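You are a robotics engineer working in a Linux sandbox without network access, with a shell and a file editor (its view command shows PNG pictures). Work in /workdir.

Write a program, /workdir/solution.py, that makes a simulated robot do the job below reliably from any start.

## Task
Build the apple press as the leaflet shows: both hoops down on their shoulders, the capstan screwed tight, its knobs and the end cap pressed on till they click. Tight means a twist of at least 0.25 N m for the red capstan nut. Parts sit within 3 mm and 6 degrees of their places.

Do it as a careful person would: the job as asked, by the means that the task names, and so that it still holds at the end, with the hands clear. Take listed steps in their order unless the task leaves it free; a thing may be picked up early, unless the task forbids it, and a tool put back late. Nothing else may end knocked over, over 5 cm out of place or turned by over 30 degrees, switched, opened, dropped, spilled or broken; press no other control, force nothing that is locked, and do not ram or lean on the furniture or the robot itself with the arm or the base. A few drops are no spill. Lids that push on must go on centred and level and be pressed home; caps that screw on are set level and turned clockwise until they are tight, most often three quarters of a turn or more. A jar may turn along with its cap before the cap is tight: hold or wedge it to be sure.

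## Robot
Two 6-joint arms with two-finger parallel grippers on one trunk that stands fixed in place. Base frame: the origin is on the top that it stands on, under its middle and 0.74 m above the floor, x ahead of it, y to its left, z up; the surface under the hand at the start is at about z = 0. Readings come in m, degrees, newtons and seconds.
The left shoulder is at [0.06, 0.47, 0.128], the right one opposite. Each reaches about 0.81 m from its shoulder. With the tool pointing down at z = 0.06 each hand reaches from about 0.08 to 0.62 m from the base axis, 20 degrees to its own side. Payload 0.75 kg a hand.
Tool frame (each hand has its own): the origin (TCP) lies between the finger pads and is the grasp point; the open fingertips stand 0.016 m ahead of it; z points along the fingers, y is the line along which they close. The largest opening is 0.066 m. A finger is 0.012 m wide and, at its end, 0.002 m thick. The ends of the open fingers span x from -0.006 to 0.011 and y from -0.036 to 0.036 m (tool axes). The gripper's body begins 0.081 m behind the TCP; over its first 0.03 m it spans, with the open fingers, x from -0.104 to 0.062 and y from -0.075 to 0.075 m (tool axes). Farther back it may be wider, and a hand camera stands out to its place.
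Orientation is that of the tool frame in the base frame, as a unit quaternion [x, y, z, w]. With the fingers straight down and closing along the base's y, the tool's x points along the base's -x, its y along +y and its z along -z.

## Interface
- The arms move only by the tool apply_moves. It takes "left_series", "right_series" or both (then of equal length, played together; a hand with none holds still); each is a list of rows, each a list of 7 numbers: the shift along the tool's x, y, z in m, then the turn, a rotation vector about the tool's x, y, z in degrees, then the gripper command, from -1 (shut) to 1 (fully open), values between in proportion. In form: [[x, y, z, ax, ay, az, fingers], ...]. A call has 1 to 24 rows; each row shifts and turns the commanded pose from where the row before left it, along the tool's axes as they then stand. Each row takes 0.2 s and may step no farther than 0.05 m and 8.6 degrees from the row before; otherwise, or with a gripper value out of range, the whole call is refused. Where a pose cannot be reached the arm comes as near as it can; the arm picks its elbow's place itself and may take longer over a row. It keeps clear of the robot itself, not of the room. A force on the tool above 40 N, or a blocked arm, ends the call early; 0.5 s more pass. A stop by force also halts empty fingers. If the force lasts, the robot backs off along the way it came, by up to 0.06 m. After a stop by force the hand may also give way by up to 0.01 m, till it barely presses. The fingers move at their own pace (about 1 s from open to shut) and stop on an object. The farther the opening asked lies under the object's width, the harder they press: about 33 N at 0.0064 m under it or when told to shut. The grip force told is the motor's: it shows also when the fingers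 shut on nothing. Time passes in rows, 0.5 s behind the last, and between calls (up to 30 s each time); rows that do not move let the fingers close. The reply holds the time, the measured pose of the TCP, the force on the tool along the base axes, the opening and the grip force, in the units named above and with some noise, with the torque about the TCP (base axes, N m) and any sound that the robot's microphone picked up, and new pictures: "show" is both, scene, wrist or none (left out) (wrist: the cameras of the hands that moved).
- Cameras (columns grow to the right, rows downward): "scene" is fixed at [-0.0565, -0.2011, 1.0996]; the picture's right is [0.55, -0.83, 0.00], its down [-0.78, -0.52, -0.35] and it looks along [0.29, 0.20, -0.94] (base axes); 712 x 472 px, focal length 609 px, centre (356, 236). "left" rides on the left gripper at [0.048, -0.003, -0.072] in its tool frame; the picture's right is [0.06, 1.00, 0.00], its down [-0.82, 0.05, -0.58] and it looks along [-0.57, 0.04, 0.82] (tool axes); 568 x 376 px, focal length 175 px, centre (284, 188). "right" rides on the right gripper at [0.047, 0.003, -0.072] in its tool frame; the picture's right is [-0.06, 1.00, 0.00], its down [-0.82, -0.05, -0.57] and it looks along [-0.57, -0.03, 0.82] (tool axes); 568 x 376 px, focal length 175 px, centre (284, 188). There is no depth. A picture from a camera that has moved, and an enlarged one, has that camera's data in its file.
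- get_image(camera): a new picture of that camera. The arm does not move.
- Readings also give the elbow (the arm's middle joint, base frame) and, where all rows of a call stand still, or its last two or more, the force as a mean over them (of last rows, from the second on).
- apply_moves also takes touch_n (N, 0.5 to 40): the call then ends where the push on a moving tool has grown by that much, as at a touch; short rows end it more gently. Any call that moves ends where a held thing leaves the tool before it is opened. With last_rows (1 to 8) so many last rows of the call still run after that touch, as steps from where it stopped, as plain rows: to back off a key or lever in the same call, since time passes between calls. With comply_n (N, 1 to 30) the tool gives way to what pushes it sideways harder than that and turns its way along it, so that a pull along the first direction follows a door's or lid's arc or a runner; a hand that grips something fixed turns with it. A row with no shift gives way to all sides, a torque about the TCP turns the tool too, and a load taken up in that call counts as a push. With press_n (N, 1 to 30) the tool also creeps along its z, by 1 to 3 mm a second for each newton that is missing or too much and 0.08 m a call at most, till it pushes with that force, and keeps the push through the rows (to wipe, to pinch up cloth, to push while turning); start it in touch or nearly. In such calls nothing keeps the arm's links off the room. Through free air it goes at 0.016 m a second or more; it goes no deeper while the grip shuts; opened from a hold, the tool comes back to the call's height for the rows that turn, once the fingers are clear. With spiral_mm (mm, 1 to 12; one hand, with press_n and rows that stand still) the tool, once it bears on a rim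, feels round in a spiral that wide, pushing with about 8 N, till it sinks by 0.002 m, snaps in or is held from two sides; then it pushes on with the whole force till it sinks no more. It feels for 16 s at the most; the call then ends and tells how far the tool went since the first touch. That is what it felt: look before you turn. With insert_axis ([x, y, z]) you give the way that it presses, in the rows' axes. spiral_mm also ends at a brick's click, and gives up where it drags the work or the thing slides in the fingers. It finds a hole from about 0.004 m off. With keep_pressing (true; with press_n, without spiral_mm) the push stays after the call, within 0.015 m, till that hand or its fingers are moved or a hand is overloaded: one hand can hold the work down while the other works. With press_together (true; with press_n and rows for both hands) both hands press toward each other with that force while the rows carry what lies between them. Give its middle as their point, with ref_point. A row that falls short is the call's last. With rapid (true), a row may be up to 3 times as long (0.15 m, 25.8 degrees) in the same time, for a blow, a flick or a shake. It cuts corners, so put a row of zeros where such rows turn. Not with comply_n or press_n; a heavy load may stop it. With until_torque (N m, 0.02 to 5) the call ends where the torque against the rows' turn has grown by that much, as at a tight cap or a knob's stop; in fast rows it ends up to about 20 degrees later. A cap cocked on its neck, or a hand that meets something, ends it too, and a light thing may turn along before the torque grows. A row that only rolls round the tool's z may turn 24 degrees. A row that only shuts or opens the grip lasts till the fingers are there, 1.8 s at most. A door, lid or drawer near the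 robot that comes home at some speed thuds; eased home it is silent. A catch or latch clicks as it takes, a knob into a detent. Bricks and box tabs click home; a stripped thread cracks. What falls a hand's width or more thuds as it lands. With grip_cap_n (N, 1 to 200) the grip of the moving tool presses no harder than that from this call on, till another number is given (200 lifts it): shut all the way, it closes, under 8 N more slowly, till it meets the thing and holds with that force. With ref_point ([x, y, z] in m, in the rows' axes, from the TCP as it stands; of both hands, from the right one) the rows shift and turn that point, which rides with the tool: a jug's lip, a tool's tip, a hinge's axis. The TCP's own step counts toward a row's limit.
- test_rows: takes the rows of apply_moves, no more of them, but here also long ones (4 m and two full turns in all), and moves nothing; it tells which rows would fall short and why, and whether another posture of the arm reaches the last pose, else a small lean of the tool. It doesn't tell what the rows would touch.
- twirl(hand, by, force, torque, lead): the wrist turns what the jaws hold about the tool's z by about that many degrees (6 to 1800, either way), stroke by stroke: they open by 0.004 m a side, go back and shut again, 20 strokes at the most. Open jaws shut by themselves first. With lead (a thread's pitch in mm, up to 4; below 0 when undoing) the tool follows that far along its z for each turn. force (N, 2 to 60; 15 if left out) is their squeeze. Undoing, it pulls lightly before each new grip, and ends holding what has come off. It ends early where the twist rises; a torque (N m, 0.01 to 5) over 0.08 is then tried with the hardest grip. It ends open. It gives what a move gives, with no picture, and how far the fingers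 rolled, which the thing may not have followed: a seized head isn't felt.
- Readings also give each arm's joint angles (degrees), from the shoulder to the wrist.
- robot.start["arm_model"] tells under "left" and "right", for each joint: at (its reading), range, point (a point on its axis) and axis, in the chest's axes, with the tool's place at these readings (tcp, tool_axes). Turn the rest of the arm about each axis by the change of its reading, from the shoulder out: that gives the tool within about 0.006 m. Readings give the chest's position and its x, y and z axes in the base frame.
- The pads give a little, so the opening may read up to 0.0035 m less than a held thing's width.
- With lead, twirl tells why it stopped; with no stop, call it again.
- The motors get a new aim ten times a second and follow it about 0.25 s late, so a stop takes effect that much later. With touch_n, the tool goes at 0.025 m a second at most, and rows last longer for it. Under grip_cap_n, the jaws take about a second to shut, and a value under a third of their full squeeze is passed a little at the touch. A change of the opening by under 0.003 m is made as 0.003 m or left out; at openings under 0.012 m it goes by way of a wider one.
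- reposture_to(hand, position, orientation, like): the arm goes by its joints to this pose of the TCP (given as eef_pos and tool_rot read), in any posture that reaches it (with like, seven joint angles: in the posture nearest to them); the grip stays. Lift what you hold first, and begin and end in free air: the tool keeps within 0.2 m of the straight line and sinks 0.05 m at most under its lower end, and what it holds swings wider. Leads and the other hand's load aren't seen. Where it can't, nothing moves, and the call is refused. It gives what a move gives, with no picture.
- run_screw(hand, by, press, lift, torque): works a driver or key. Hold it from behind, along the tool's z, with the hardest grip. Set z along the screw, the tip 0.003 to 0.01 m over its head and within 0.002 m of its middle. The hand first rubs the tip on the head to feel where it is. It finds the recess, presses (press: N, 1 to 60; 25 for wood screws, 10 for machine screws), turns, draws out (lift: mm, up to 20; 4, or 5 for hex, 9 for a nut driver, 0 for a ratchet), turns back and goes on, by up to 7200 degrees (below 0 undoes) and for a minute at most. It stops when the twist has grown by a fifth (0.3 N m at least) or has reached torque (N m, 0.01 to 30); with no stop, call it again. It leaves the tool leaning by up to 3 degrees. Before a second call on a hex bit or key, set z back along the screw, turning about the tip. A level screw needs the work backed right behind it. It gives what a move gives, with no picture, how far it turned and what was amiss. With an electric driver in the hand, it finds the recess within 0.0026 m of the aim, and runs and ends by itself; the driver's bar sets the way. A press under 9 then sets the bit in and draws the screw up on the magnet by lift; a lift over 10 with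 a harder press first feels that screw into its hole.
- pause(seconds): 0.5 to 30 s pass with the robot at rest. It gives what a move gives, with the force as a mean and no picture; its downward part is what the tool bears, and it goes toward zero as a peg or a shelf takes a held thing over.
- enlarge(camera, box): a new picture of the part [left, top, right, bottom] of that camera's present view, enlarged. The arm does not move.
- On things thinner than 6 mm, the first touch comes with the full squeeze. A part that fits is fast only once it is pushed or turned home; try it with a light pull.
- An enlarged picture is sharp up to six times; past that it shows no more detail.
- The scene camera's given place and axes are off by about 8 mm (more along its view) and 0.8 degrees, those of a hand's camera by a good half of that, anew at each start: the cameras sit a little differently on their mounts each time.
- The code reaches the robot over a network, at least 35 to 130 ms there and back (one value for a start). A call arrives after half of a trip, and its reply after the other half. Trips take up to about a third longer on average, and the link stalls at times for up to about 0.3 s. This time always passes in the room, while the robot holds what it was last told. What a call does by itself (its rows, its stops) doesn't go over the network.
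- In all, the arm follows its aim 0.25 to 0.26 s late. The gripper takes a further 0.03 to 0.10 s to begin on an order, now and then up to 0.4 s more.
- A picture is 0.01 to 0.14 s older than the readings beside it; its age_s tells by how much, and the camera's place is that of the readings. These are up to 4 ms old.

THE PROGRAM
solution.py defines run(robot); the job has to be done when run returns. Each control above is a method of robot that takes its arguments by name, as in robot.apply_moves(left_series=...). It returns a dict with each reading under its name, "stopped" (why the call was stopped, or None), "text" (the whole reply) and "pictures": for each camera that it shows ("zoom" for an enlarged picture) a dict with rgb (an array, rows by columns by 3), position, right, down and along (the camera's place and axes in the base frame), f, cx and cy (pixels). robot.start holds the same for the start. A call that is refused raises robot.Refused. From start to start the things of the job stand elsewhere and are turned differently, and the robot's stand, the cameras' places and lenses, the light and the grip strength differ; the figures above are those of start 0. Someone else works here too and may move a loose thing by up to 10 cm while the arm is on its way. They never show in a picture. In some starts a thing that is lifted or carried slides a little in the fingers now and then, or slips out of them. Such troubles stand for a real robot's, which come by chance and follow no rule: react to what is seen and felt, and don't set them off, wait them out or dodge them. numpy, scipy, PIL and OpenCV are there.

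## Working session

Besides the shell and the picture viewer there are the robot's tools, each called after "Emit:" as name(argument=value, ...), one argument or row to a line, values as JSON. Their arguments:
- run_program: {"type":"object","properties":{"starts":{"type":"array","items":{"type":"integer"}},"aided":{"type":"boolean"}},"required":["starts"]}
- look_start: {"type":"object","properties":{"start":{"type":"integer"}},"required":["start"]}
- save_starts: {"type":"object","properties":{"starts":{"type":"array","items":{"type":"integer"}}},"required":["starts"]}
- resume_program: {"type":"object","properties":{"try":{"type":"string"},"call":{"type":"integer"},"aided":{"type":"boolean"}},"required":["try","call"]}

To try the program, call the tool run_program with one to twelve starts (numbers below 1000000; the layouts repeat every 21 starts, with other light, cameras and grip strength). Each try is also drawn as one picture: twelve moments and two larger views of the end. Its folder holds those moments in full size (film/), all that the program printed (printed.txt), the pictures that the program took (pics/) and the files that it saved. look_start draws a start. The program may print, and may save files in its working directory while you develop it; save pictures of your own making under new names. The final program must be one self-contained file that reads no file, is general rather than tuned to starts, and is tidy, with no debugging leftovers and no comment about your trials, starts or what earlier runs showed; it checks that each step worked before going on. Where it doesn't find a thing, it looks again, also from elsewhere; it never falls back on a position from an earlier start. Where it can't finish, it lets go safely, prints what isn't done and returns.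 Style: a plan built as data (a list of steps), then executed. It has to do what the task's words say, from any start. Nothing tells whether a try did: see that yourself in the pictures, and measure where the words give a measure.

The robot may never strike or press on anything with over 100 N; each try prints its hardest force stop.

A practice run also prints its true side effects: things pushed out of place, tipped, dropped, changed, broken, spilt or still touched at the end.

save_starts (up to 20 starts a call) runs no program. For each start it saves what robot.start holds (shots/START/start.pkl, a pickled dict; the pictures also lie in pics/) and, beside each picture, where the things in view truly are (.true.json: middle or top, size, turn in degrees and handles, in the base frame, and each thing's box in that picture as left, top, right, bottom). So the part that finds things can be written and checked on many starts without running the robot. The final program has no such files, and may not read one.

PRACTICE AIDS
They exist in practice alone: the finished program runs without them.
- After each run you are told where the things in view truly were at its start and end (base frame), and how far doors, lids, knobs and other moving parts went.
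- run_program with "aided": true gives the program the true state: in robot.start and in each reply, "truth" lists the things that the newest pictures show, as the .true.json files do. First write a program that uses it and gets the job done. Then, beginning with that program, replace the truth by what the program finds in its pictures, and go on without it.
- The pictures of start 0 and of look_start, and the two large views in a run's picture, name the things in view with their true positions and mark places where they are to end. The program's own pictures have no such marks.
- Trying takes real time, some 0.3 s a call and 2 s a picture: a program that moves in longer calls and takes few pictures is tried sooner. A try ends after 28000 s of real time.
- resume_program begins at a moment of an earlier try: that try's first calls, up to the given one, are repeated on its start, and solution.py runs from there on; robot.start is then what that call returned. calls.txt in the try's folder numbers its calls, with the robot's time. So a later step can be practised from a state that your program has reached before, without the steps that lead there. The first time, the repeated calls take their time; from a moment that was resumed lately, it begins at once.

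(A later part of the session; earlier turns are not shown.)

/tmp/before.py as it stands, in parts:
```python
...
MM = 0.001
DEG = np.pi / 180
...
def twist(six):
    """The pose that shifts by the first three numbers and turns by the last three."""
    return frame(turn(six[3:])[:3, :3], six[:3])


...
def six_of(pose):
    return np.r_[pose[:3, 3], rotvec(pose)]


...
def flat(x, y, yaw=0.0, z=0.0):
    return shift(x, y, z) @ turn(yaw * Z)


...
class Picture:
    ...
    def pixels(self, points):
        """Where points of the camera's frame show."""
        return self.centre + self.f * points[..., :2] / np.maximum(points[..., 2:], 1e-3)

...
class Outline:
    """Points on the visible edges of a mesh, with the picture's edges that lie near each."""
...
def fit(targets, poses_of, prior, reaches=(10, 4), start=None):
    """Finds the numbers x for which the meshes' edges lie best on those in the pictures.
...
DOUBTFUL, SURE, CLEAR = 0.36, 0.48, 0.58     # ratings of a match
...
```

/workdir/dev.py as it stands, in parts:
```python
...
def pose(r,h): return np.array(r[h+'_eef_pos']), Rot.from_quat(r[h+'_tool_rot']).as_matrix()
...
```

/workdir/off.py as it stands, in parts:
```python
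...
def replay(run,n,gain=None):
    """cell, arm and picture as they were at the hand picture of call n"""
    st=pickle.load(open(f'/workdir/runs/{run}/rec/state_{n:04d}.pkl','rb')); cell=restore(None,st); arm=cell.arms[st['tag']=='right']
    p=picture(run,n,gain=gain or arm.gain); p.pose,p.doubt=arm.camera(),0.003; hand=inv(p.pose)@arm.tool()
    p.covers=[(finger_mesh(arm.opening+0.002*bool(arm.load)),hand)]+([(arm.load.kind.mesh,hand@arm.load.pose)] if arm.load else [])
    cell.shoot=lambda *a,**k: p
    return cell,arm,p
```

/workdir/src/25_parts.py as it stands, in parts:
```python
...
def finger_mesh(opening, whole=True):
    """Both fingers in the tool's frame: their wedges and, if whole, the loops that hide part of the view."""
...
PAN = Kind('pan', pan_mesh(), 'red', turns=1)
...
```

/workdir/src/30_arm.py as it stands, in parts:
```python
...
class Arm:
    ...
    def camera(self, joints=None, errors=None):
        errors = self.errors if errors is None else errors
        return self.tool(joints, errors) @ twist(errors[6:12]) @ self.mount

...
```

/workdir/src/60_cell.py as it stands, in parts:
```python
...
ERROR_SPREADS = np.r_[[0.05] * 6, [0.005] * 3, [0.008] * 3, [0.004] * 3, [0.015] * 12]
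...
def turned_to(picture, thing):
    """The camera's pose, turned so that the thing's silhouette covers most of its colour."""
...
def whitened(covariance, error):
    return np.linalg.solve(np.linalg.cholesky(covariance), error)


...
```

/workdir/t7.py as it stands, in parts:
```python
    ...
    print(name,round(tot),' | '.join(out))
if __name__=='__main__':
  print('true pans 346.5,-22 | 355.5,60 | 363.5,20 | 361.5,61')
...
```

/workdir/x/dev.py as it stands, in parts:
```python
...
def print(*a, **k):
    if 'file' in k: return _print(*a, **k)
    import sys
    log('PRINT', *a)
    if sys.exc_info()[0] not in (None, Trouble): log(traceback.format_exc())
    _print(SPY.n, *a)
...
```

```bash
cd /workdir && sed -n 1,140p runs/053_start62/log.txt | cut -c1-200 | grep -v 'miss' ; grep errors runs/053_start62/log.txt; ls runs/053_start62/rec | head -30; ls *.py x/
```

```text
1 1s   repos l n=0  p=[348.1  56.6 227. ] F=[-1.5  1.6 -1.1] T=[0.06 0.01 0.  ] o=66.1 
2 6s   apply l n=23  p=[275.  568.9 284.5] F=[-1.5 -1.6 -1.3] T=[ 0.08 -0.01  0.07] o=66.1 
3 7s   repos r n=0  p=[ 305.3 -285.4  301.7] F=[0.8 1.5 0.6] T=[-0.06 -0.01 -0.05] o=66.1 
4 10s   apply r n=14  p=[ 274.1 -569.9  286.4] F=[-0.5  0.6 -0.4] T=[-0.09 -0.01 -0.07] o=66.1 
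22 14s   apply l n=1  p=[275.4 569.1 285.2] F=[-0.34 -0.68 -0.73] T=[0.02 0.07 0.04] o=30.1 
23 15s   apply l n=2  p=[275.4 569.1 285.2] F=[ 0.17 -0.45 -0.35] T=[0.   0.05 0.05] o=30.1 
25 16s   apply l n=1  p=[275.8 569.3 285.2] F=[0.59 0.09 0.34] T=[-0.06  0.03  0.03] o=66.1 
26 17s   apply l n=2  p=[275.8 569.3 285.2] F=[0.4  0.05 0.69] T=[-0.02  0.04  0.02] o=66.1 
28 18s   apply r n=1  p=[ 274.5 -570.5  286.6] F=[-1.15  0.26 -0.87] T=[0.05 0.   0.  ] o=30.1 
29 19s   apply r n=2  p=[ 274.5 -570.5  286.6] F=[-0.65  0.09 -0.48] T=[ 0.07 -0.01  0.01] o=30.1 
31 20s   apply r n=1  p=[ 274.3 -570.   286.8] F=[-1.15  1.04 -1.08] T=[-0.07 -0.04 -0.05] o=66.1 
32 21s   apply r n=2  p=[ 274.3 -570.   286.9] F=[-1.09  1.42 -1.41] T=[-0.04  0.01 -0.07] o=66.1 
34 22s   repos l n=0  p=[275.7 569.3 285.1] F=[0.9 1.  0.8] T=[0.01 0.04 0.01] o=66.1 
35 27s   apply l n=19  p=[292.1 133.1 238.8] F=[ 0.  -0.6  0.6] T=[0.03 0.04 0.  ] o=66.1 
37 28s   repos l n=0  p=[291.9 133.  238.7] F=[-0.9  0.6  0.2] T=[ 0.02 -0.01  0.01] o=66.1 
38 31s   apply l n=13  p=[419.2 151.7 198.5] F=[-1.8  1.4  0. ] T=[ 0.06 -0.04  0.01] o=66.1 
40 32s   repos l n=0  p=[419.2 151.7 198.6] F=[-0.6 -0.2 -0.7] T=[ 0.04 -0.05  0.03] o=66.1 
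41 36s   apply l n=16  p=[418.7  41.9 250.5] F=[0.1 0.6 0.1] T=[ 0.1   0.   -0.03] o=66.1 
43 36s   repos l n=0  p=[418.8  41.6 250.7] F=[-0.6 -0.3 -0.5] T=[0.03 0.02 0.04] o=66.1 
44 42s   apply l n=24  p=[344.1  -7.6 231.2] F=[-3.1  7.1 -3. ] T=[-0.05  0.05  0.06] o=66.1 
45 45s   apply l n=10  p=[322.1 -21.9 247.6] F=[-0.9  4.  -2.6] T=[-0.04 -0.07 -0.02] o=66.1 
47 46s   repos l n=0  p=[322.3 -22.8 246.9] F=[ 0.  -4.3  1.7] T=[-0.05  0.02  0.01] o=66.1 
48 49s   apply l n=15  p=[231.4  21.6 208.4] F=[ 1.1 -1.4 -1.7] T=[-0.02  0.05 -0.05] o=66.1 
50 50s   repos l n=0  p=[231.4  21.5 208.5] F=[ 0.5 -2.1  0.1] T=[0.1  0.02 0.  ] o=66.1 
51 54s   apply l n=18  p=[248.6 199.6 190. ] F=[ 2.5 -1.   0. ] T=[ 0.09  0.04 -0.1 ] o=66.1 
53 55s   repos l n=0  p=[247.7 198.6 190.8] F=[-0.4 -1.4  1.5] T=[-0.01  0.    0.  ] o=66.1 
54 59s   apply l n=15  p=[369.3  61.3 299.1] F=[-3.1  3.3 -3.3] T=[-0.04 -0.02 -0.01] o=66.1 
56 60s   repos l n=0  p=[368.9  61.7 300.7] F=[-3.8  4.6 -3.7] T=[-0.03 -0.09  0.01] o=66.1 
57 65s   apply l n=22  p=[276.4 569.5 286.8] F=[ 0.  -0.7  0.6] T=[ 0.07 -0.06  0.  ] o=66.1 
58 66s   repos r n=0  p=[ 274.7 -570.9  287.1] F=[ 0.9 -2.2  0. ] T=[0.09 0.04 0.05] o=66.1 
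59 70s   apply r n=17  p=[ 275.4 -217.1  237.7] F=[-0.3  0.2  0.2] T=[ 0.   -0.01 -0.02] o=66.1 
61 71s   repos r n=0  p=[ 275.6 -216.7  238. ] F=[0.5 1.8 2.3] T=[-0.05  0.03 -0.04] o=66.1 
62 74s   apply r n=13  p=[ 400.6 -248.1  197.8] F=[ 0.1  0.3 -0.7] T=[-0.06  0.02  0.03] o=66.1 
64 75s   repos r n=0  p=[ 400.8 -248.   197.8] F=[-0.4 -0.4  0.5] T=[-0.06  0.04  0.01] o=66.1 
65 79s   apply r n=16  p=[ 407.5 -138.9  250. ] F=[-0.8 -1.  -1.6] T=[0.03 0.04 0.03] o=66.1 
67 80s   repos r n=0  p=[ 407.5 -138.9  250.1] F=[ 0.  -0.3 -0.6] T=[0.08 0.   0.02] o=66.1 
68 85s   apply r n=24  p=[379.1 -93.7 240. ] F=[1.3 1.6 0.8] T=[-0.03  0.02 -0.01] o=66.1 
70 86s   repos r n=0  p=[379.2 -93.6 240. ] F=[2.4 0.9 0.7] T=[0.01 0.   0.03] o=66.1 
71 90s   apply r n=15  p=[319.  -64.1 248.6] F=[1.6 3.2 0.3] T=[ 0.05 -0.02 -0.03] o=66.1 
73 90s   repos r n=0  p=[318.6 -64.6 248.4] F=[-0.5 -0.8 -0.4] T=[-0.01 -0.07 -0.04] o=66.1 
74 94s   apply r n=15  p=[223.7 -99.8 210.3] F=[ 0.9  0.  -0.7] T=[ 0.03 -0.07  0.01] o=66.1 
76 95s   repos r n=0  p=[223.6 -99.8 210.3] F=[-0.8 -0.4 -1.5] T=[ 0.07 -0.03  0.06] o=66.1 
77 99s   apply r n=18  p=[ 223.1 -276.9  190.4] F=[1.3 1.6 1.1] T=[ 0.03 -0.03  0.03] o=66.1 
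79 100s   repos r n=0  p=[ 223.1 -276.9  190.3] F=[1.9 0.7 0.7] T=[ 0.   -0.01  0.02] o=66.1 
80 103s   apply r n=13  p=[ 354.3 -153.9  301.3] F=[-2.3 -3.  -2.8] T=[-0.02 -0.04 -0.05] o=66.1 
82 104s   repos r n=0  p=[ 354.3 -153.9  301.3] F=[-0.7  0.2 -0.1] T=[-0.04 -0.05 -0.01] o=66.1 
83 108s   apply r n=19  p=[ 275.9 -570.7  285.4] F=[ 1.4 -0.2  0.1] T=[-0.06  0.02 -0.04] o=66.1 
100 108s review: lost [] new [('end cap', 0.92, [244.0, -283.0, 8.0]), ('block', 0.83, [355.0, 105.0, 14.0]), ('knob', 0.82, [51.0, 220.0, 11.0]), ('press plate', 0.82, [352.0, -253.0, 14.0]), ('knob'
100 108s errors [ 0.01  0.18  0.16  0.82  0.99 -0.83] [-4.66 -1.48  0.09] [ 4.99 -5.01  0.39] [-0.13 -0.01 -0.3  -0.18  0.39 -0.05  0.12  0.06  0.07  0.09  0.36 -0.41] lag [[-0.03, -0.87, -0.42, 0.52,
100 108s ===== begun
100 108s TAKE left drain plate [ 193.89 -172.64   -0.  ][  0.     0.   -59.79] tool z [ 0.25 -0.43 -0.87] w 0.0256
101 122s   repos l n=0  p=[275.9 569.2 286.6] F=[-0.7 -0.1 -0.7] T=[0.01 0.04 0.02] o=66.1 
102 128s   apply l n=24  p=[292.2 -79.8 149.4] F=[-3.3  6.3 -0.5] T=[0.13 0.03 0.  ] o=40.0 
103 130s   apply l n=10  p=[ 173.9 -149.1   65.9] F=[ 0.2  0.4 -0.8] T=[-0.05  0.01  0.04] o=40.0 
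105 130s sight drain plate 0.56 tool moved [-0.23  0.24 -0.07] [-0.23 -0.41  0.  ] thing [ 0.33 -0.34] -0.0
106 132s   apply l n=5  p=[ 184.6 -157.    50.8] F=[-0.9  0.5  0. ] T=[ 0.01 -0.05 -0.05] o=40.0 
107 134s   apply l n=4  p=[ 184.1 -158.4   53.3] F=[ 0.7 -2.8  1. ] T=[ 0.08 -0.01 -0.01] o=40.0 
108 136s   apply l n=9 {'touch_n': 20} p=[ 189.2 -170.1   28.6] F=[-1.4  5.6 -1. ] T=[-0.07 -0.01 -0.01] o=40.0 
109 137s   apply l n=1  p=[ 189.7 -171.5   29.3] F=[ 0.43 -1.25  0.43] T=[ 0.18 -0.09  0.05] o=25.4 
110 140s   apply l n=8  p=[ 189.7 -171.    55.5] F=[ 1.  -8.2 -2. ] T=[ 0.11  0.   -0.01] o=25.4 
111 140s gauge drain plate 0.48 [0.04 0.15 0.19][ 0.   -0.06  0.09]
112 141s   repos l n=0  p=[ 189.4 -170.6   55. ] F=[ 0.2  2.5 -1.6] T=[-0.08 -0.01  0.05] o=25.4 
113 146s   apply l n=19  p=[404.8 -37.8 208.6] F=[-0.3  0.2 -1.9] T=[ 0.05  0.   -0.01] o=25.4 
114 146s gauge drain plate 0.55 [ 0.24  0.08 -0.4 ][ 0.02 -0.01 -0.14]
114 146s sight pan 0.70 tool moved [ 0.04 -0.38 -0.29] [-0.09 -0.21  0.01] thing [-0.06  0.51] -0.2
115 147s   apply l n=4  p=[403.5 -40.7 211.9] F=[ 2.8 -3.7  1. ] T=[ 0.02  0.07 -0.05] o=25.4 
115 147s line_up None [  0.48  -1.17 156.25] tilt [-0.05 -0.15 -0.14] drop 0.032 (0, 0, 0)
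116 147s gauge drain plate 0.57 [-0.02  0.01  0.03][-0.01  0.12  0.  ]
116 147s sight pan 0.72 tool moved [-0.02  0.05 -0.26] [ 0.01 -0.01  0.  ] thing [ 0.19 -0.4 ] -0.1
117 149s   apply l n=4  p=[403.8 -40.8 200.2] F=[ 3.7 -6.1  0.7] T=[0.13 0.02 0.02] o=25.4 
118 150s   repos l n=0  p=[403.3 -40.1 199.5] F=[-0.5  0.8 -2.2] T=[ 0.09  0.07 -0.01] o=25.4 
119 151s   apply l n=4  p=[403.3 -40.6 202.2] F=[ 3.2 -5.9  0.5] T=[0.11 0.04 0.05] o=25.4 
120 152s   apply l n=4  p=[403.4 -39.6 201.4] F=[-0.8  0.8 -3.4] T=[-0.01 -0.04  0.  ] o=25.4 
121 153s   repos l n=0  p=[402.6 -38.3 201. ] F=[-2.3  3.2 -3.8] T=[-0.07  0.01  0.03] o=25.4 
122 154s   apply l n=4  p=[403.8 -41.1 204.1] F=[ 1.5 -1.9 -1.5] T=[-0.11 -0.02  0.04] o=25.4 
123 156s   apply l n=4  p=[403.1 -40.3 202.2] F=[ 2.7 -5.5  0.7] T=[0.08 0.04 0.  ] o=25.4 
123 156s line_up None [ -0.68  -1.11 146.36] tilt [-0.11  0.33 -0.21] drop 0.032 (0, 0, 0)
124 157s   apply l n=1  p=[403.9 -39.6 198.9] F=[ 3.4 -6.   0.8] T=[0.05 0.07 0.08] o=25.4 
125 162s   apply l n=23  p=[404.3 -39.7 192.8] F=[ 3.  -6.9 -1.6] T=[-0.02  0.01  0.06] o=25.4 
125 162s feel_in True [ -0.47   0.37 137.  ] tilt [0.04 0.35 0.06] drop 0.032 (0, 0, 0)
126 167s   apply l n=21 {'touch_n': 20} p=[403.9 -40.6  90.1] F=[ 2.6 -1.7  1.7] T=[ 0.03 -0.01  0.  ] o=25.4 
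126 167s insert None [ 0.44  0.47 34.63] tilt [ 0.01 -0.09  0.31] drop 0.032 (0, 0, 0)
127 168s   apply l n=1  p=[402.5 -40.6  89.2] F=[0.12 0.1  1.29] T=[-0.06 -0.06  0.01] o=35.3 
128 170s   apply l n=8  p=[390.2 -22.2 130.5] F=[ 0.8 -0.9  0.4] T=[ 0.06  0.05 -0.02] o=35.3 
129 170s sight pan 0.70 tool moved [-0.39  0.31 -0.45] [-0.04 -0.04 -0.  ] thing [ 0.25 -0.2 ] -0.0
129 170s examine drain plate 0.75 moved [-0.19 -0.12 -0.95][ 0.11 -0.03  0.09] at [-0.22  0.05 25.05][  0.1   -0.07 -44.91]
129 170s ===== drain plate done
129 170s TAKE right stave [201.15  60.94   0.  ][  0.     0.   -53.88] tool z [ 0.4   0.29 -0.87] w 0.011
130 174s   repos l n=0  p=[390.1 -22.2 130.6] F=[-0.3  0.5 -1.4] T=[-0.02 -0.04  0.01] o=35.3 
131 182s   apply l n=24  p=[286.1 564.8 288.2] F=[3.8 0.5 2. ] T=[ 0.03 -0.04  0.06] o=35.3 
132 183s   apply l n=4  p=[274.4 570.5 288.4] F=[-1.4 -0.4 -0.3] T=[ 0.01 -0.09  0.02] o=35.3 
133 184s   repos r n=0  p=[ 275.3 -570.4  286.5] F=[ 0.5  0.5 -0.4] T=[-0.03 -0.02 -0.05] o=66.1 
134 189s   apply r n=24  p=[176.4  43.3 145.6] F=[ 0.4 -5.8 -1.2] T=[-0.05  0.04  0.02] o=24.7 
135 190s   apply r n=3  p=[176.6  43.5 145.8] F=[ 0.  -1.6 -0.3] T=[ 0.06 -0.01  0.01] o=24.7 
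137 190s sight stave 0.54 tool moved [ 0.2  -0.72  1.91] [0.88 1.1  0.02] thing [-0.21  1.09] -0.6
138 192s   apply r n=5  p=[183.9  50.  128.3] F=[ 0.9 -0.6 -0.8] T=[ 0.03 -0.03 -0.01] o=24.7 
139 195s   apply r n=9 {'touch_n': 20} p=[194.4  57.1 106. ] F=[-0.4 -2.1 -0.4] T=[ 0.02 -0.02 -0.02] o=24.7 
140 196s   apply r n=1  p=[194.2  57.2 106. ] F=[-0.22 -2.09 -0.11] T=[ 0.01 -0.05 -0.01] o=8.8 
141 198s   apply r n=8  p=[193.4  57.8 137.7] F=[-0.3  2.4 -0.9] T=[-0.05  0.05  0.03] o=8.8 
100 108s errors [ 0.01  0.18  0.16  0.82  0.99 -0.83] [-4.66 -1.48  0.09] [ 4.99 -5.01  0.39] [-0.13 -0.01 -0.3  -0.18  0.39 -0.05  0.12  0.06  0.07  0.09  0.36 -0.41] lag [[-0.03, -0.87, -0.42, 0.52, -0.14, -0.07], [0.37, 0.42, 0.29, 0.27, 0.07, 0.41], [-0.16, 0.02, 0.05, -0.0, 0.04, -0.12]] [-0.    0.34  0.27 -0.52  0.14  0.38] [ -3.59  -1.12 -10.11] [ 2.37  2.05 -6.48] [-0.37  0.2   0.06  0.15  0.26  0.09  0.4   0.11  0.39 -0.13 -0.06  0.24] lag [[0.0, -0.84, -0.44, 0.59, -0.14, -0.02], [0.27, 0.45, 0.35, 0.22, 0.1, 0.34], [0.0, -0.03, -0.02, 0.0, 0.07, 0.0]]
state_0024.pkl
state_0027.pkl
state_0030.pkl
state_0033.pkl
state_0036.pkl
state_0039.pkl
state_0042.pkl
state_0046.pkl
state_0049.pkl
state_0052.pkl
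state_0055.pkl
state_0060.pkl
state_0063.pkl
state_0066.pkl
state_0069.pkl
state_0072.pkl
state_0075.pkl
state_0078.pkl
state_0081.pkl
state_0104.pkl
state_0105.pkl
state_0111.pkl
state_0114.pkl
state_0116.pkl
state_0129.pkl
state_0136.pkl
state_0137.pkl
state_0142.pkl
state_0145.pkl
state_0147.pkl
build.py
cal.py
cal_cap.py
cal_fing.py
cal_pan.py
cal_parts.py
dev.py
ed.py
endm.py
kin_err.py
lint.py
mont.py
off.py
plot.py
prep.py
solution.py
st_err.py
st_ex.py
st_gauge.py
st_ins.py
st_light.py
st_near.py
st_off.py
st_sight.py
st_spin.py
st_turn.py
st_turn2.py
st_tw.py
t1.py
t10.py
t11.py
t12.py
t13.py
t14.py
t15.py
t2.py
t3.py
t4.py
t5.py
t6.py
t7.py
t8.py
t9.py
t_find.py
t_rev.py
t_ways.py
yy.py

x/:
dev.py
e1.py
e10.py
e11.py
e12.py
e2.py
e3.py
e4.py
e40.py
e41.py
e42.py
e43.py
e44.py
e46.py
e47.py
e48.py
e49.py
e5.py
e50.py
e51.py
e6.py
e7.py
e8.py
e9.py
logdata.py
play.py
```

```bash
cd /workdir && cat off.py; cat t15.py | head -40; cat mont.py; cat build.py; ls runs/053_start62/pics | sed -n 30,100p | tr '\n' ' '; grep -c zoom <(ls runs/053_start62/pics)
```

```text
from cal import *
import json
exec(open('/workdir/x/dev.py').read().split('_sight, _gauge')[0].split('class Spy')[0])
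_d=open('/workdir/x/dev.py').read(); exec(_d[_d.index('def pack'):_d.index('def opening')])
def state(run,n=None):
    fs=sorted(glob.glob(f'/workdir/runs/{run}/state_*.pkl')); f=[x for x in fs if n is None or int(x[-8:-4])<=n][-1]
    cell=restore(None,pickle.load(open(f,'rb'))); return cell
def picture(run,n,cell=None,side=None,opening=None,gain=1):
    calls=[int(l.split()[0]) for l in open(f'/workdir/runs/{run}/calls.txt') if 'enlarge' in l or 'get_image' in l]
    fs=sorted((x for x in glob.glob(f'/workdir/runs/{run}/pics/*.png') if '/000_' not in x),key=lambda x:int(x.split('/')[-1].split('_')[0]))
    f=fs[calls.index(n)-len(calls)]; d=json.load(open(f[:-4]+'.json')); d['rgb']=cv2.imread(f)[...,::-1].copy()
    p=Picture(d,gain); p.raw=d['rgb']
    if side:
        arm=cell.arms[side=='right']; arm.joints=arm.solve(p.told@inv(arm.mount)); arm.nudge=np.eye(4); p.pose=arm.camera(); hand=inv(p.pose)@arm.tool()
        p.covers=[(finger_mesh(opening or arm.opening),hand)]
        if arm.load: p.covers.append((arm.load.kind.mesh,hand@arm.load.pose))
    return p
def overhead(run,n,cell):
    """n: call of the last tile"""
    ps=[picture(run,k) for k in range(n-15,n+1)]; whole=picture(run,n-16).raw; h,w=whole.shape[0]//4,whole.shape[1]//4; rows=[]
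    for i in range(4):
        rows.append(np.hstack([np.minimum(ps[4*i+j].raw*np.median((whole[i*h:i*h+h,j*w:j*w+w]+1.)/(cv2.resize(ps[4*i+j].raw,(w,h))+1.),axis=(0,1)),255).astype(np.uint8) for j in range(4)]))
    t=ps[0].told; p=Picture(dict(rgb=np.vstack(rows),f=ps[0].f,cx=ps[0].centre[0]+.5,cy=ps[0].centre[1]+.5,right=t[:3,0],down=t[:3,1],along=t[:3,2],position=t[:3,3])); p.pose=p.told@cell.askew; return p
def tintmap(p):
    t=tints(p); im=np.zeros_like(p.rgb)
    for k,c in dict(bench=(0,90,0),red=(255,0,0),wood=(255,160,60),brass=(255,255,0),black=(60,60,160),pale=(255,255,255)).items(): im[t[k]]=c
    return im

def replay(run,n,gain=None):
    """cell, arm and picture as they were at the hand picture of call n"""
    st=pickle.load(open(f'/workdir/runs/{run}/rec/state_{n:04d}.pkl','rb')); cell=restore(None,st); arm=cell.arms[st['tag']=='right']
    p=picture(run,n,gain=gain or arm.gain); p.pose,p.doubt=arm.camera(),0.003; hand=inv(p.pose)@arm.tool()
    p.covers=[(finger_mesh(arm.opening+0.002*bool(arm.load)),hand)]+([(arm.load.kind.mesh,hand@arm.load.pose)] if arm.load else [])
    cell.shoot=lambda *a,**k: p
    return cell,arm,p
from off import *
run='033_start5'; ims=[]
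ns=[int(f[-8:-4]) for f in sorted(glob.glob(f'runs/{run}/rec/*.pkl'))]
ns=[int(l.split()[0]) for l in open(f'runs/{run}/log.txt') if "lost [('capstan'" in l]; print(ns[:10])
for n in ns[:3]:
    c2,arm,p=replay(run,n); c2.loose=[t for t in c2.loose if t.kind is not CAPSTAN]; c2.review(p,.3)
    im=cv2.resize(p.rgb,None,fx=2,fy=2,interpolation=cv2.INTER_CUBIC)
    for t in c2.loose:
        if t.kind is CAPSTAN:
            print(n,t.rating,t.pose[:3,0])
            o=Outline(p,CAPSTAN.mesh,inv(p.pose)@t.pose,p.covers,3,most=600)
            for u,v in ((o.pixels+.5)*2-.5).round().astype(int): im[v,u]=(0,255,0)
    ims.append(im[60:660,300:850])
cv2.imwrite('/tmp/m1.png',np.hstack(ims)[...,::-1])
import sys
from PIL import Image
out=sys.argv[1]; cols=int(sys.argv[2]); fs=sys.argv[3:]; crop=None; sc=1
while fs[0][0]=='-':
    o=fs.pop(0)
    if o[1]=='c': crop=[int(x) for x in o[2:].split(',')]
    if o[1]=='s': sc=float(o[2:])
ims=[Image.open(f).convert('RGB') for f in fs]
if crop: ims=[i.crop(crop) for i in ims]
if sc!=1: ims=[i.resize((int(i.width*sc),int(i.height*sc)),Image.LANCZOS) for i in ims]
w=max(i.width for i in ims); h=max(i.height for i in ims)
rows=(len(ims)+cols-1)//cols
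M=Image.new('RGB',(w*cols,h*rows))
for k,i in enumerate(ims): M.paste(i,((k%cols)*w,(k//cols)*h))
M.save(out)
import sys,glob,base64
# python3 build.py [NN] [extra.py ...] [state.pkl] : src modules (+ extras) -> solution.py
A=sys.argv[1:]; upto=[a for a in A if a.isdigit()]
mods=[f for f in sorted(glob.glob('/workdir/src/[0-9]*.py')) if not upto or int(f.split('/')[-1][:2])<=int(upto[0])]
s=''.join(open(f).read() for f in mods+[a for a in A if a.endswith('.py')])
for a in A:
    if a.endswith('.pkl'): s+='\nSTATE=%r\n'%base64.b64encode(open(a,'rb').read())
open('/workdir/solution.py','w').write(s); compile(s,'solution.py','exec')
017_zoom.png 018_zoom.json 018_zoom.png 019_zoom.json 019_zoom.png 020_zoom.json 020_zoom.png 021_zoom.json 021_zoom.png 022_zoom.json 022_zoom.png 025_zoom.json 025_zoom.png 029_zoom.json 029_zoom.png 032_zoom.json 032_zoom.png 036_zoom.json 036_zoom.png 040_zoom.json 040_zoom.png 043_zoom.json 043_zoom.png 047_zoom.json 047_zoom.png 052_zoom.json 052_zoom.png 056_zoom.json 056_zoom.png 060_zoom.json 060_zoom.png 063_zoom.json 063_zoom.png 070_zoom.json 070_zoom.png 074_zoom.json 074_zoom.png 077_zoom.json 077_zoom.png 082_zoom.json 082_zoom.png 085_zoom.json 085_zoom.png 089_zoom.json 089_zoom.png 093_zoom.json 093_zoom.png 096_zoom.json 096_zoom.png 100_scene.json 100_scene.png 101_zoom.json 101_zoom.png 102_zoom.json 102_zoom.png 103_zoom.json 103_zoom.png 104_zoom.json 104_zoom.png 105_zoom.json 105_zoom.png 106_zoom.json 106_zoom.png 107_zoom.json 107_zoom.png 108_zoom.json 108_zoom.png 109_zoom.json 109_zoom.png 110_zoom.json 110_zoom.png 488
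```

```bash
cd /workdir && cat > t_cal.py <<'E'
from off import *
import sys
def redo(run, show=True, verbose=True):
    recs=sorted(int(f[-8:-4]) for f in glob.glob(f'runs/{run}/rec/*.pkl'))
    n0=int(sorted(glob.glob(f'runs/{run}/state_*.pkl'))[0][-8:-4]); recs=[n for n in recs if n<n0]
    mounts,views,ims=[],[[],[]],[]
    for k in (0,1):
        tg=[]
        for n in recs[2*k:2*k+2]:
            cell,arm,p=replay(run,n); tg.append((p,finger_mesh(arm.opening,False),[]))
        f=fit(tg,lambda x:[inv(twist(x)@arm.mount)]*2,ERROR_SPREADS[6:12],(60,30,12,5)); mounts.append(f)
        if verbose: print('fingers',k,f.scores,f.x[:3]/MM,f.x[3:]/DEG,'sd',np.sqrt(np.diag(f.covariance))*np.r_[[1e3]*3,[57.3]*3])
        for p,m,_ in tg:
            im=p.rgb.copy(); o=Outline(p,m,inv(twist(f.x)@arm.mount),[],3)
            for u,v in o.pixels.round().astype(int): im[v,u]=(0,255,0)
            ims.append(im)
    for n in recs[4:]:
        cell,arm,p=replay(run,n); k=int(arm.side=='right')
        seen=inv(turned_to(p,cell.pan))@cell.pan.pose
        f=fit([(p,PAN.mesh,p.covers)],lambda x:[seen@twist(x)],[0.01]*3+[0.05]*3,(24,12,6,3))
        if verbose: print(n,arm.side,round(f.score,2),f.x[:3]/MM,f.x[3:]/DEG,'sd',np.sqrt(np.diag(f.covariance))*np.r_[[1e3]*3,[57.3]*3])
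        if f.score>SURE: views[k].append((arm.joints,seen@twist(f.x),f.covariance+np.diag([0.2*MM]*3+[0.08*DEG]*3)**2))
        im=p.rgb.copy(); o=Outline(p,PAN.mesh,seen@twist(f.x),p.covers,3,most=1500)
        for u,v in o.pixels.round().astype(int): im[v,u]=(0,255,0)
        ims.append(im)
    if show:
        for i,im in enumerate(ims): cv2.imwrite(f'/tmp/c_{i:02d}.png',im[...,::-1])
    return cell,mounts,views
def solve(cell,mounts,views,spreads=ERROR_SPREADS,loss='soft_l1'):
    def parts_of(x):
        back,parts=inv(cell.pan.pose@flat(*x[-3:])),[]
        for arm,errors,mount,seen in zip(cell.arms,x[:-3].reshape(2,-1),mounts,views):
            cameras=arm.camera(np.array([v[0] for v in seen]),errors)
            parts+=[whitened(c,six_of(back@cam@pose)) for cam,(_,pose,c) in zip(cameras,seen)]
            parts+=[whitened(mount.covariance,errors[6:12]-mount.x),errors/spreads]
        return [*parts,x[-3:]/[0.02,0.02,0.1]]
    r=least_squares(lambda x:np.concatenate(parts_of(x)),np.r_[cell.arms[0].errors,cell.arms[1].errors,0,0,0],loss=loss,x_scale=0.01,max_nfev=40)
    return r,parts_of(r.x)
if __name__=='__main__':
    cell,mounts,views=redo(sys.argv[1]); r,parts=solve(cell,mounts,views)
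    print(r.nfev,r.status,r.cost,np.percentile(np.abs(r.fun),90))
    for p in parts: print(p.round(1))
    print(r.x[-3:]*[1e3,1e3,57.3])
E
python3 t_cal.py 053_start62 && python3 mont.py /tmp/m.png 4 -s0.7 /tmp/c_*.png
```

```text
fingers 0 [np.float64(0.8407674258124419), np.float64(0.8989575118200606)] [-4.67 -1.54  0.11] [-0.27  0.53 -0.34] sd [0.03 0.03 0.1  0.09 0.13 0.08]
fingers 1 [np.float64(0.3363029631134624), np.float64(0.3251014147606041)] [ -0.65   0.91 -17.45] [0.14 0.45 0.89] sd [0.16 0.08 0.4  0.21 0.21 0.2 ]
36 left 0.7 [-3.42  8.56  8.15] [-0.68 -1.16  1.51] sd [0.66 0.7  0.66 0.26 0.26 0.42]
39 left 0.69 [-3.26  4.67  5.37] [-1.26 -0.55  1.34] sd [0.27 0.87 0.62 0.3  0.21 0.43]
42 left 0.74 [ 1.74 -0.    4.35] [-1.66 -1.71  2.17] sd [0.18 0.26 0.47 0.21 0.16 0.3 ]
46 left 0.77 [0.35 0.84 9.72] [-1.25 -3.16  0.81] sd [0.27 0.19 0.45 0.17 0.23 0.31]
49 left 0.7 [-6.96  4.53 10.57] [-1.21 -1.95  1.41] sd [0.75 0.28 0.55 0.19 0.27 0.33]
52 left 0.69 [-6.52 10.27  6.85] [-0.63 -0.61  0.79] sd [0.96 1.01 0.58 0.21 0.21 0.53]
55 left 0.72 [0.11 3.24 6.  ] [-1.01 -1.63  1.84] sd [0.32 0.41 0.67 0.32 0.28 0.36]
60 right 0.67 [  0.62 -15.63  15.61] [-0.61 -2.23 -3.49] sd [0.56 0.81 0.66 0.27 0.24 0.45]
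63 right 0.69 [ -3.59 -11.98  10.87] [-1.54 -1.   -0.81] sd [0.24 0.86 0.62 0.27 0.21 0.45]
66 right 0.73 [-8.89 -5.96 21.68] [-2.    0.38  0.71] sd [0.17 0.25 0.44 0.21 0.14 0.29]
69 right 0.73 [-6.65 -6.08 20.06] [-1.16 -2.3  -0.59] sd [0.2  0.24 0.44 0.27 0.2  0.29]
72 right 0.73 [-1.86 -3.31 25.13] [-0.27 -3.06 -0.3 ] sd [0.29 0.21 0.47 0.2  0.22 0.32]
75 right 0.68 [ -9.66 -12.22  21.47] [-0.2  -3.46 -2.79] sd [0.7  0.36 0.51 0.2  0.24 0.37]
78 right 0.67 [ -2.31 -18.76  10.76] [-0.6  -0.95 -3.42] sd [0.82 1.16 0.59 0.21 0.2  0.58]
81 right 0.72 [ 5.86 -9.5  20.77] [-1.1  -3.39 -1.8 ] sd [0.27 0.42 0.64 0.31 0.24 0.35]
40 0 103.26711981918983 2.0420859359723074
[-0.9 -2.2  0.1  0.4 -0.2 -0.2]
[-0.5  0.2  0.2 -1.1  0.4 -1.8]
[-0.4  0.4 -0.4 -1.7  2.5 -0.1]
[ 0.7 -0.4  0.3 -0.3 -0.6  0.9]
[-0.1  0.3  0.3 -0.4 -0.1  0.4]
[ 0.4 -0.2 -0.1 -0.1  0.3 -1.2]
[ 0.1 -0.9 -0.3  0.2  0.9 -0.3]
[ 0.1  2.1 -0.1  0.6 -0.2  1.3]
[ 0.   0.1  0.1  0.3  0.3 -0.3 -0.9 -0.3  0.  -0.3  0.9 -0.3  1.2 -1.3  0.1 -0.2 -0.  -0.3 -0.2  0.5 -0.1  0.1  0.1  0.1  0.1  0.4 -0.5]
[ 1.3 -2.9  0.1  1.6 -2.6 -0.2]
[-0.1 -0.7 -0.2 -1.1  0.9 -0.3]
[ 0.7  0.4  2.3 -7.3  8.1  0.7]
[-0.5  0.7 -0.  -1.3 -2.8 -0.2]
[-0.8 -0.4  1.3  0.2  0.6  0.8]
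[ 0.2  0.1 -0.7  0.4 -7.9 -0.1]
[-0.9  0.   0.5  0.2 -3.  -0.7]
[ 0.1 -1.5 -1.4 -0.1 -2.  -0.4]
[-18.9 -20.2   0.3  -0.4  -6.7   0.3]
[-0.   0.1  0.1 -0.2  0.   0.1 -0.7 -0.2 -2.   2.1 -1.2  2.4  0.6  0.5 -1.6 -0.4  0.2  0.1  0.2  0.3  0.1  0.5  0.1  0.5 -0.2 -0.1  0.3]
[-0.6  0.1  0. ]
[-12.06   2.93   0.06]
```

View /tmp/m.png

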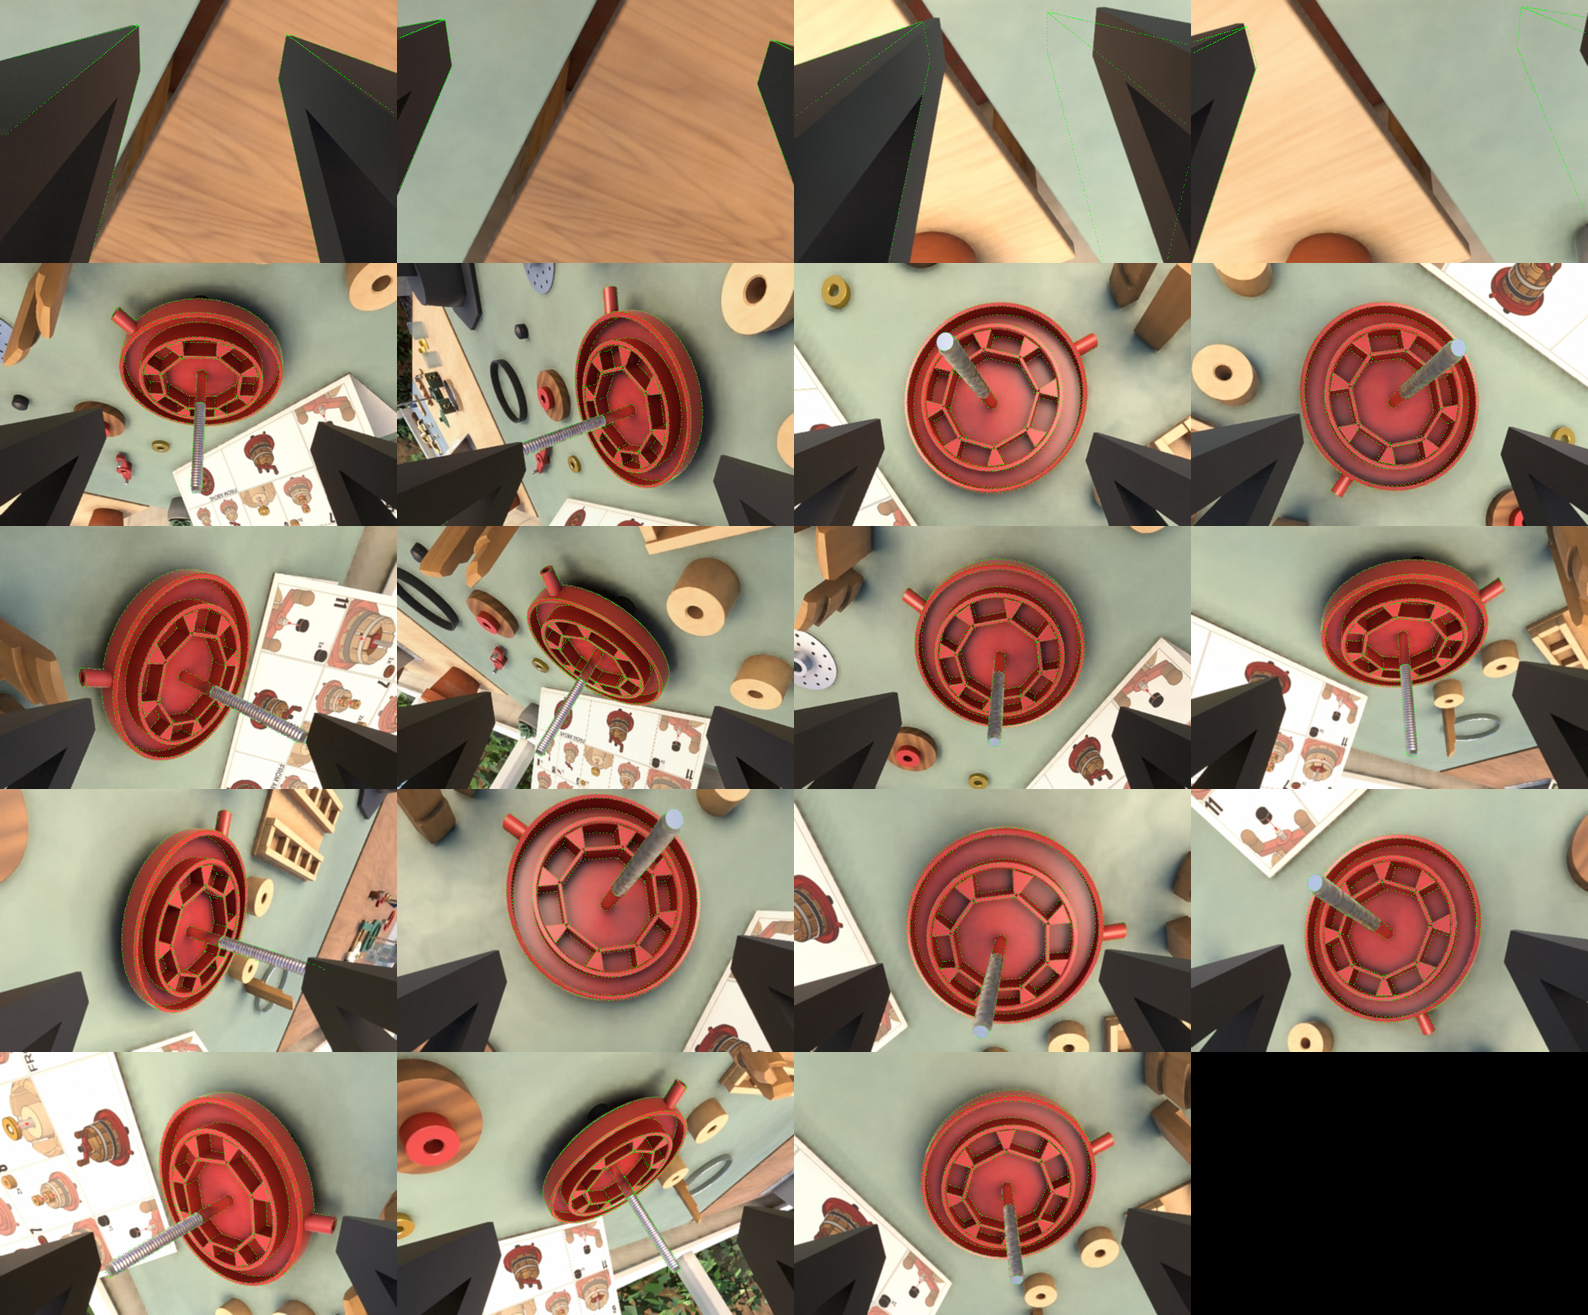

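```bash
cd /workdir; nproc; cat > t_fing.py <<'E'
from off import *
import sys, time
from multiprocessing import Pool
def one(run):
    recs=sorted(int(f[-8:-4]) for f in glob.glob(f'runs/{run}/rec/*.pkl')); out=[]
    for k in (0,1):
        tg=[]
        for n in recs[2*k:2*k+2]:
            cell,arm,p=replay(run,n); tg.append((p,finger_mesh(arm.opening,False),[]))
        t=time.process_time(); fs=[]
        for s in [(0,0,0)]+[v for v in itertools.product((-.005,.005),repeat=3)]:
            fs.append(fit(tg,lambda x:[inv(twist(x)@arm.mount)]*2,ERROR_SPREADS[6:12],(60,30,12,5),np.r_[s,0,0,0]))
        b=max(fs,key=lambda f:f.score)
        out.append(f"{run} {k} {np.array([f.score for f in fs])} {b.x[:3]/MM} {(fs[0].x-b.x)[:3]/MM} {time.process_time()-t:.1f}s")
    return out
runs=[d.split('/')[-1] for d in sorted(glob.glob('runs/0[345][036]_start*')) if glob.glob(d+'/rec/state_002[0-9].pkl') and d[5:8] in('036','040','053','033')]
with Pool(4) as P:
    for o in P.map(one,runs): print(*o,sep='\n')
E
python3 t_fing.py > /tmp/f.txt; wc -l /tmp/f.txt; python3 - <<'E'
import re
for l in open('/tmp/f.txt'):
    s=[float(x) for x in re.findall(r'\[(.*?)\]',l)[0].split()]
    if s[0]<0.75 or max(s)-s[0]>0.02 or sum(x>max(s)-.03 for x in s)<5: print(l.strip())
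E
```

```text
2
96 /tmp/f.txt
036_start16 1 [0.89 0.41 0.41 0.89 0.89 0.38 0.13 0.89 0.41] [-0.36  4.82 -5.9 ] [-0.  0.  0.] 0.4s
040_start28 1 [0.86 0.44 0.43 0.86 0.86 0.34 0.38 0.86 0.41] [-0.09  2.59 -2.53] [-0.  0.  0.] 0.4s
040_start37 0 [0.87 0.31 0.15 0.87 0.87 0.3  0.24 0.87 0.33] [-4.04  5.51 -0.73] [ 0. -0.  0.] 0.4s
053_start62 1 [0.33 0.85 0.85 0.33 0.33 0.46 0.36 0.27 0.27] [-8.94 -5.99  3.14] [  8.29   6.9  -20.6 ] 0.4s
```

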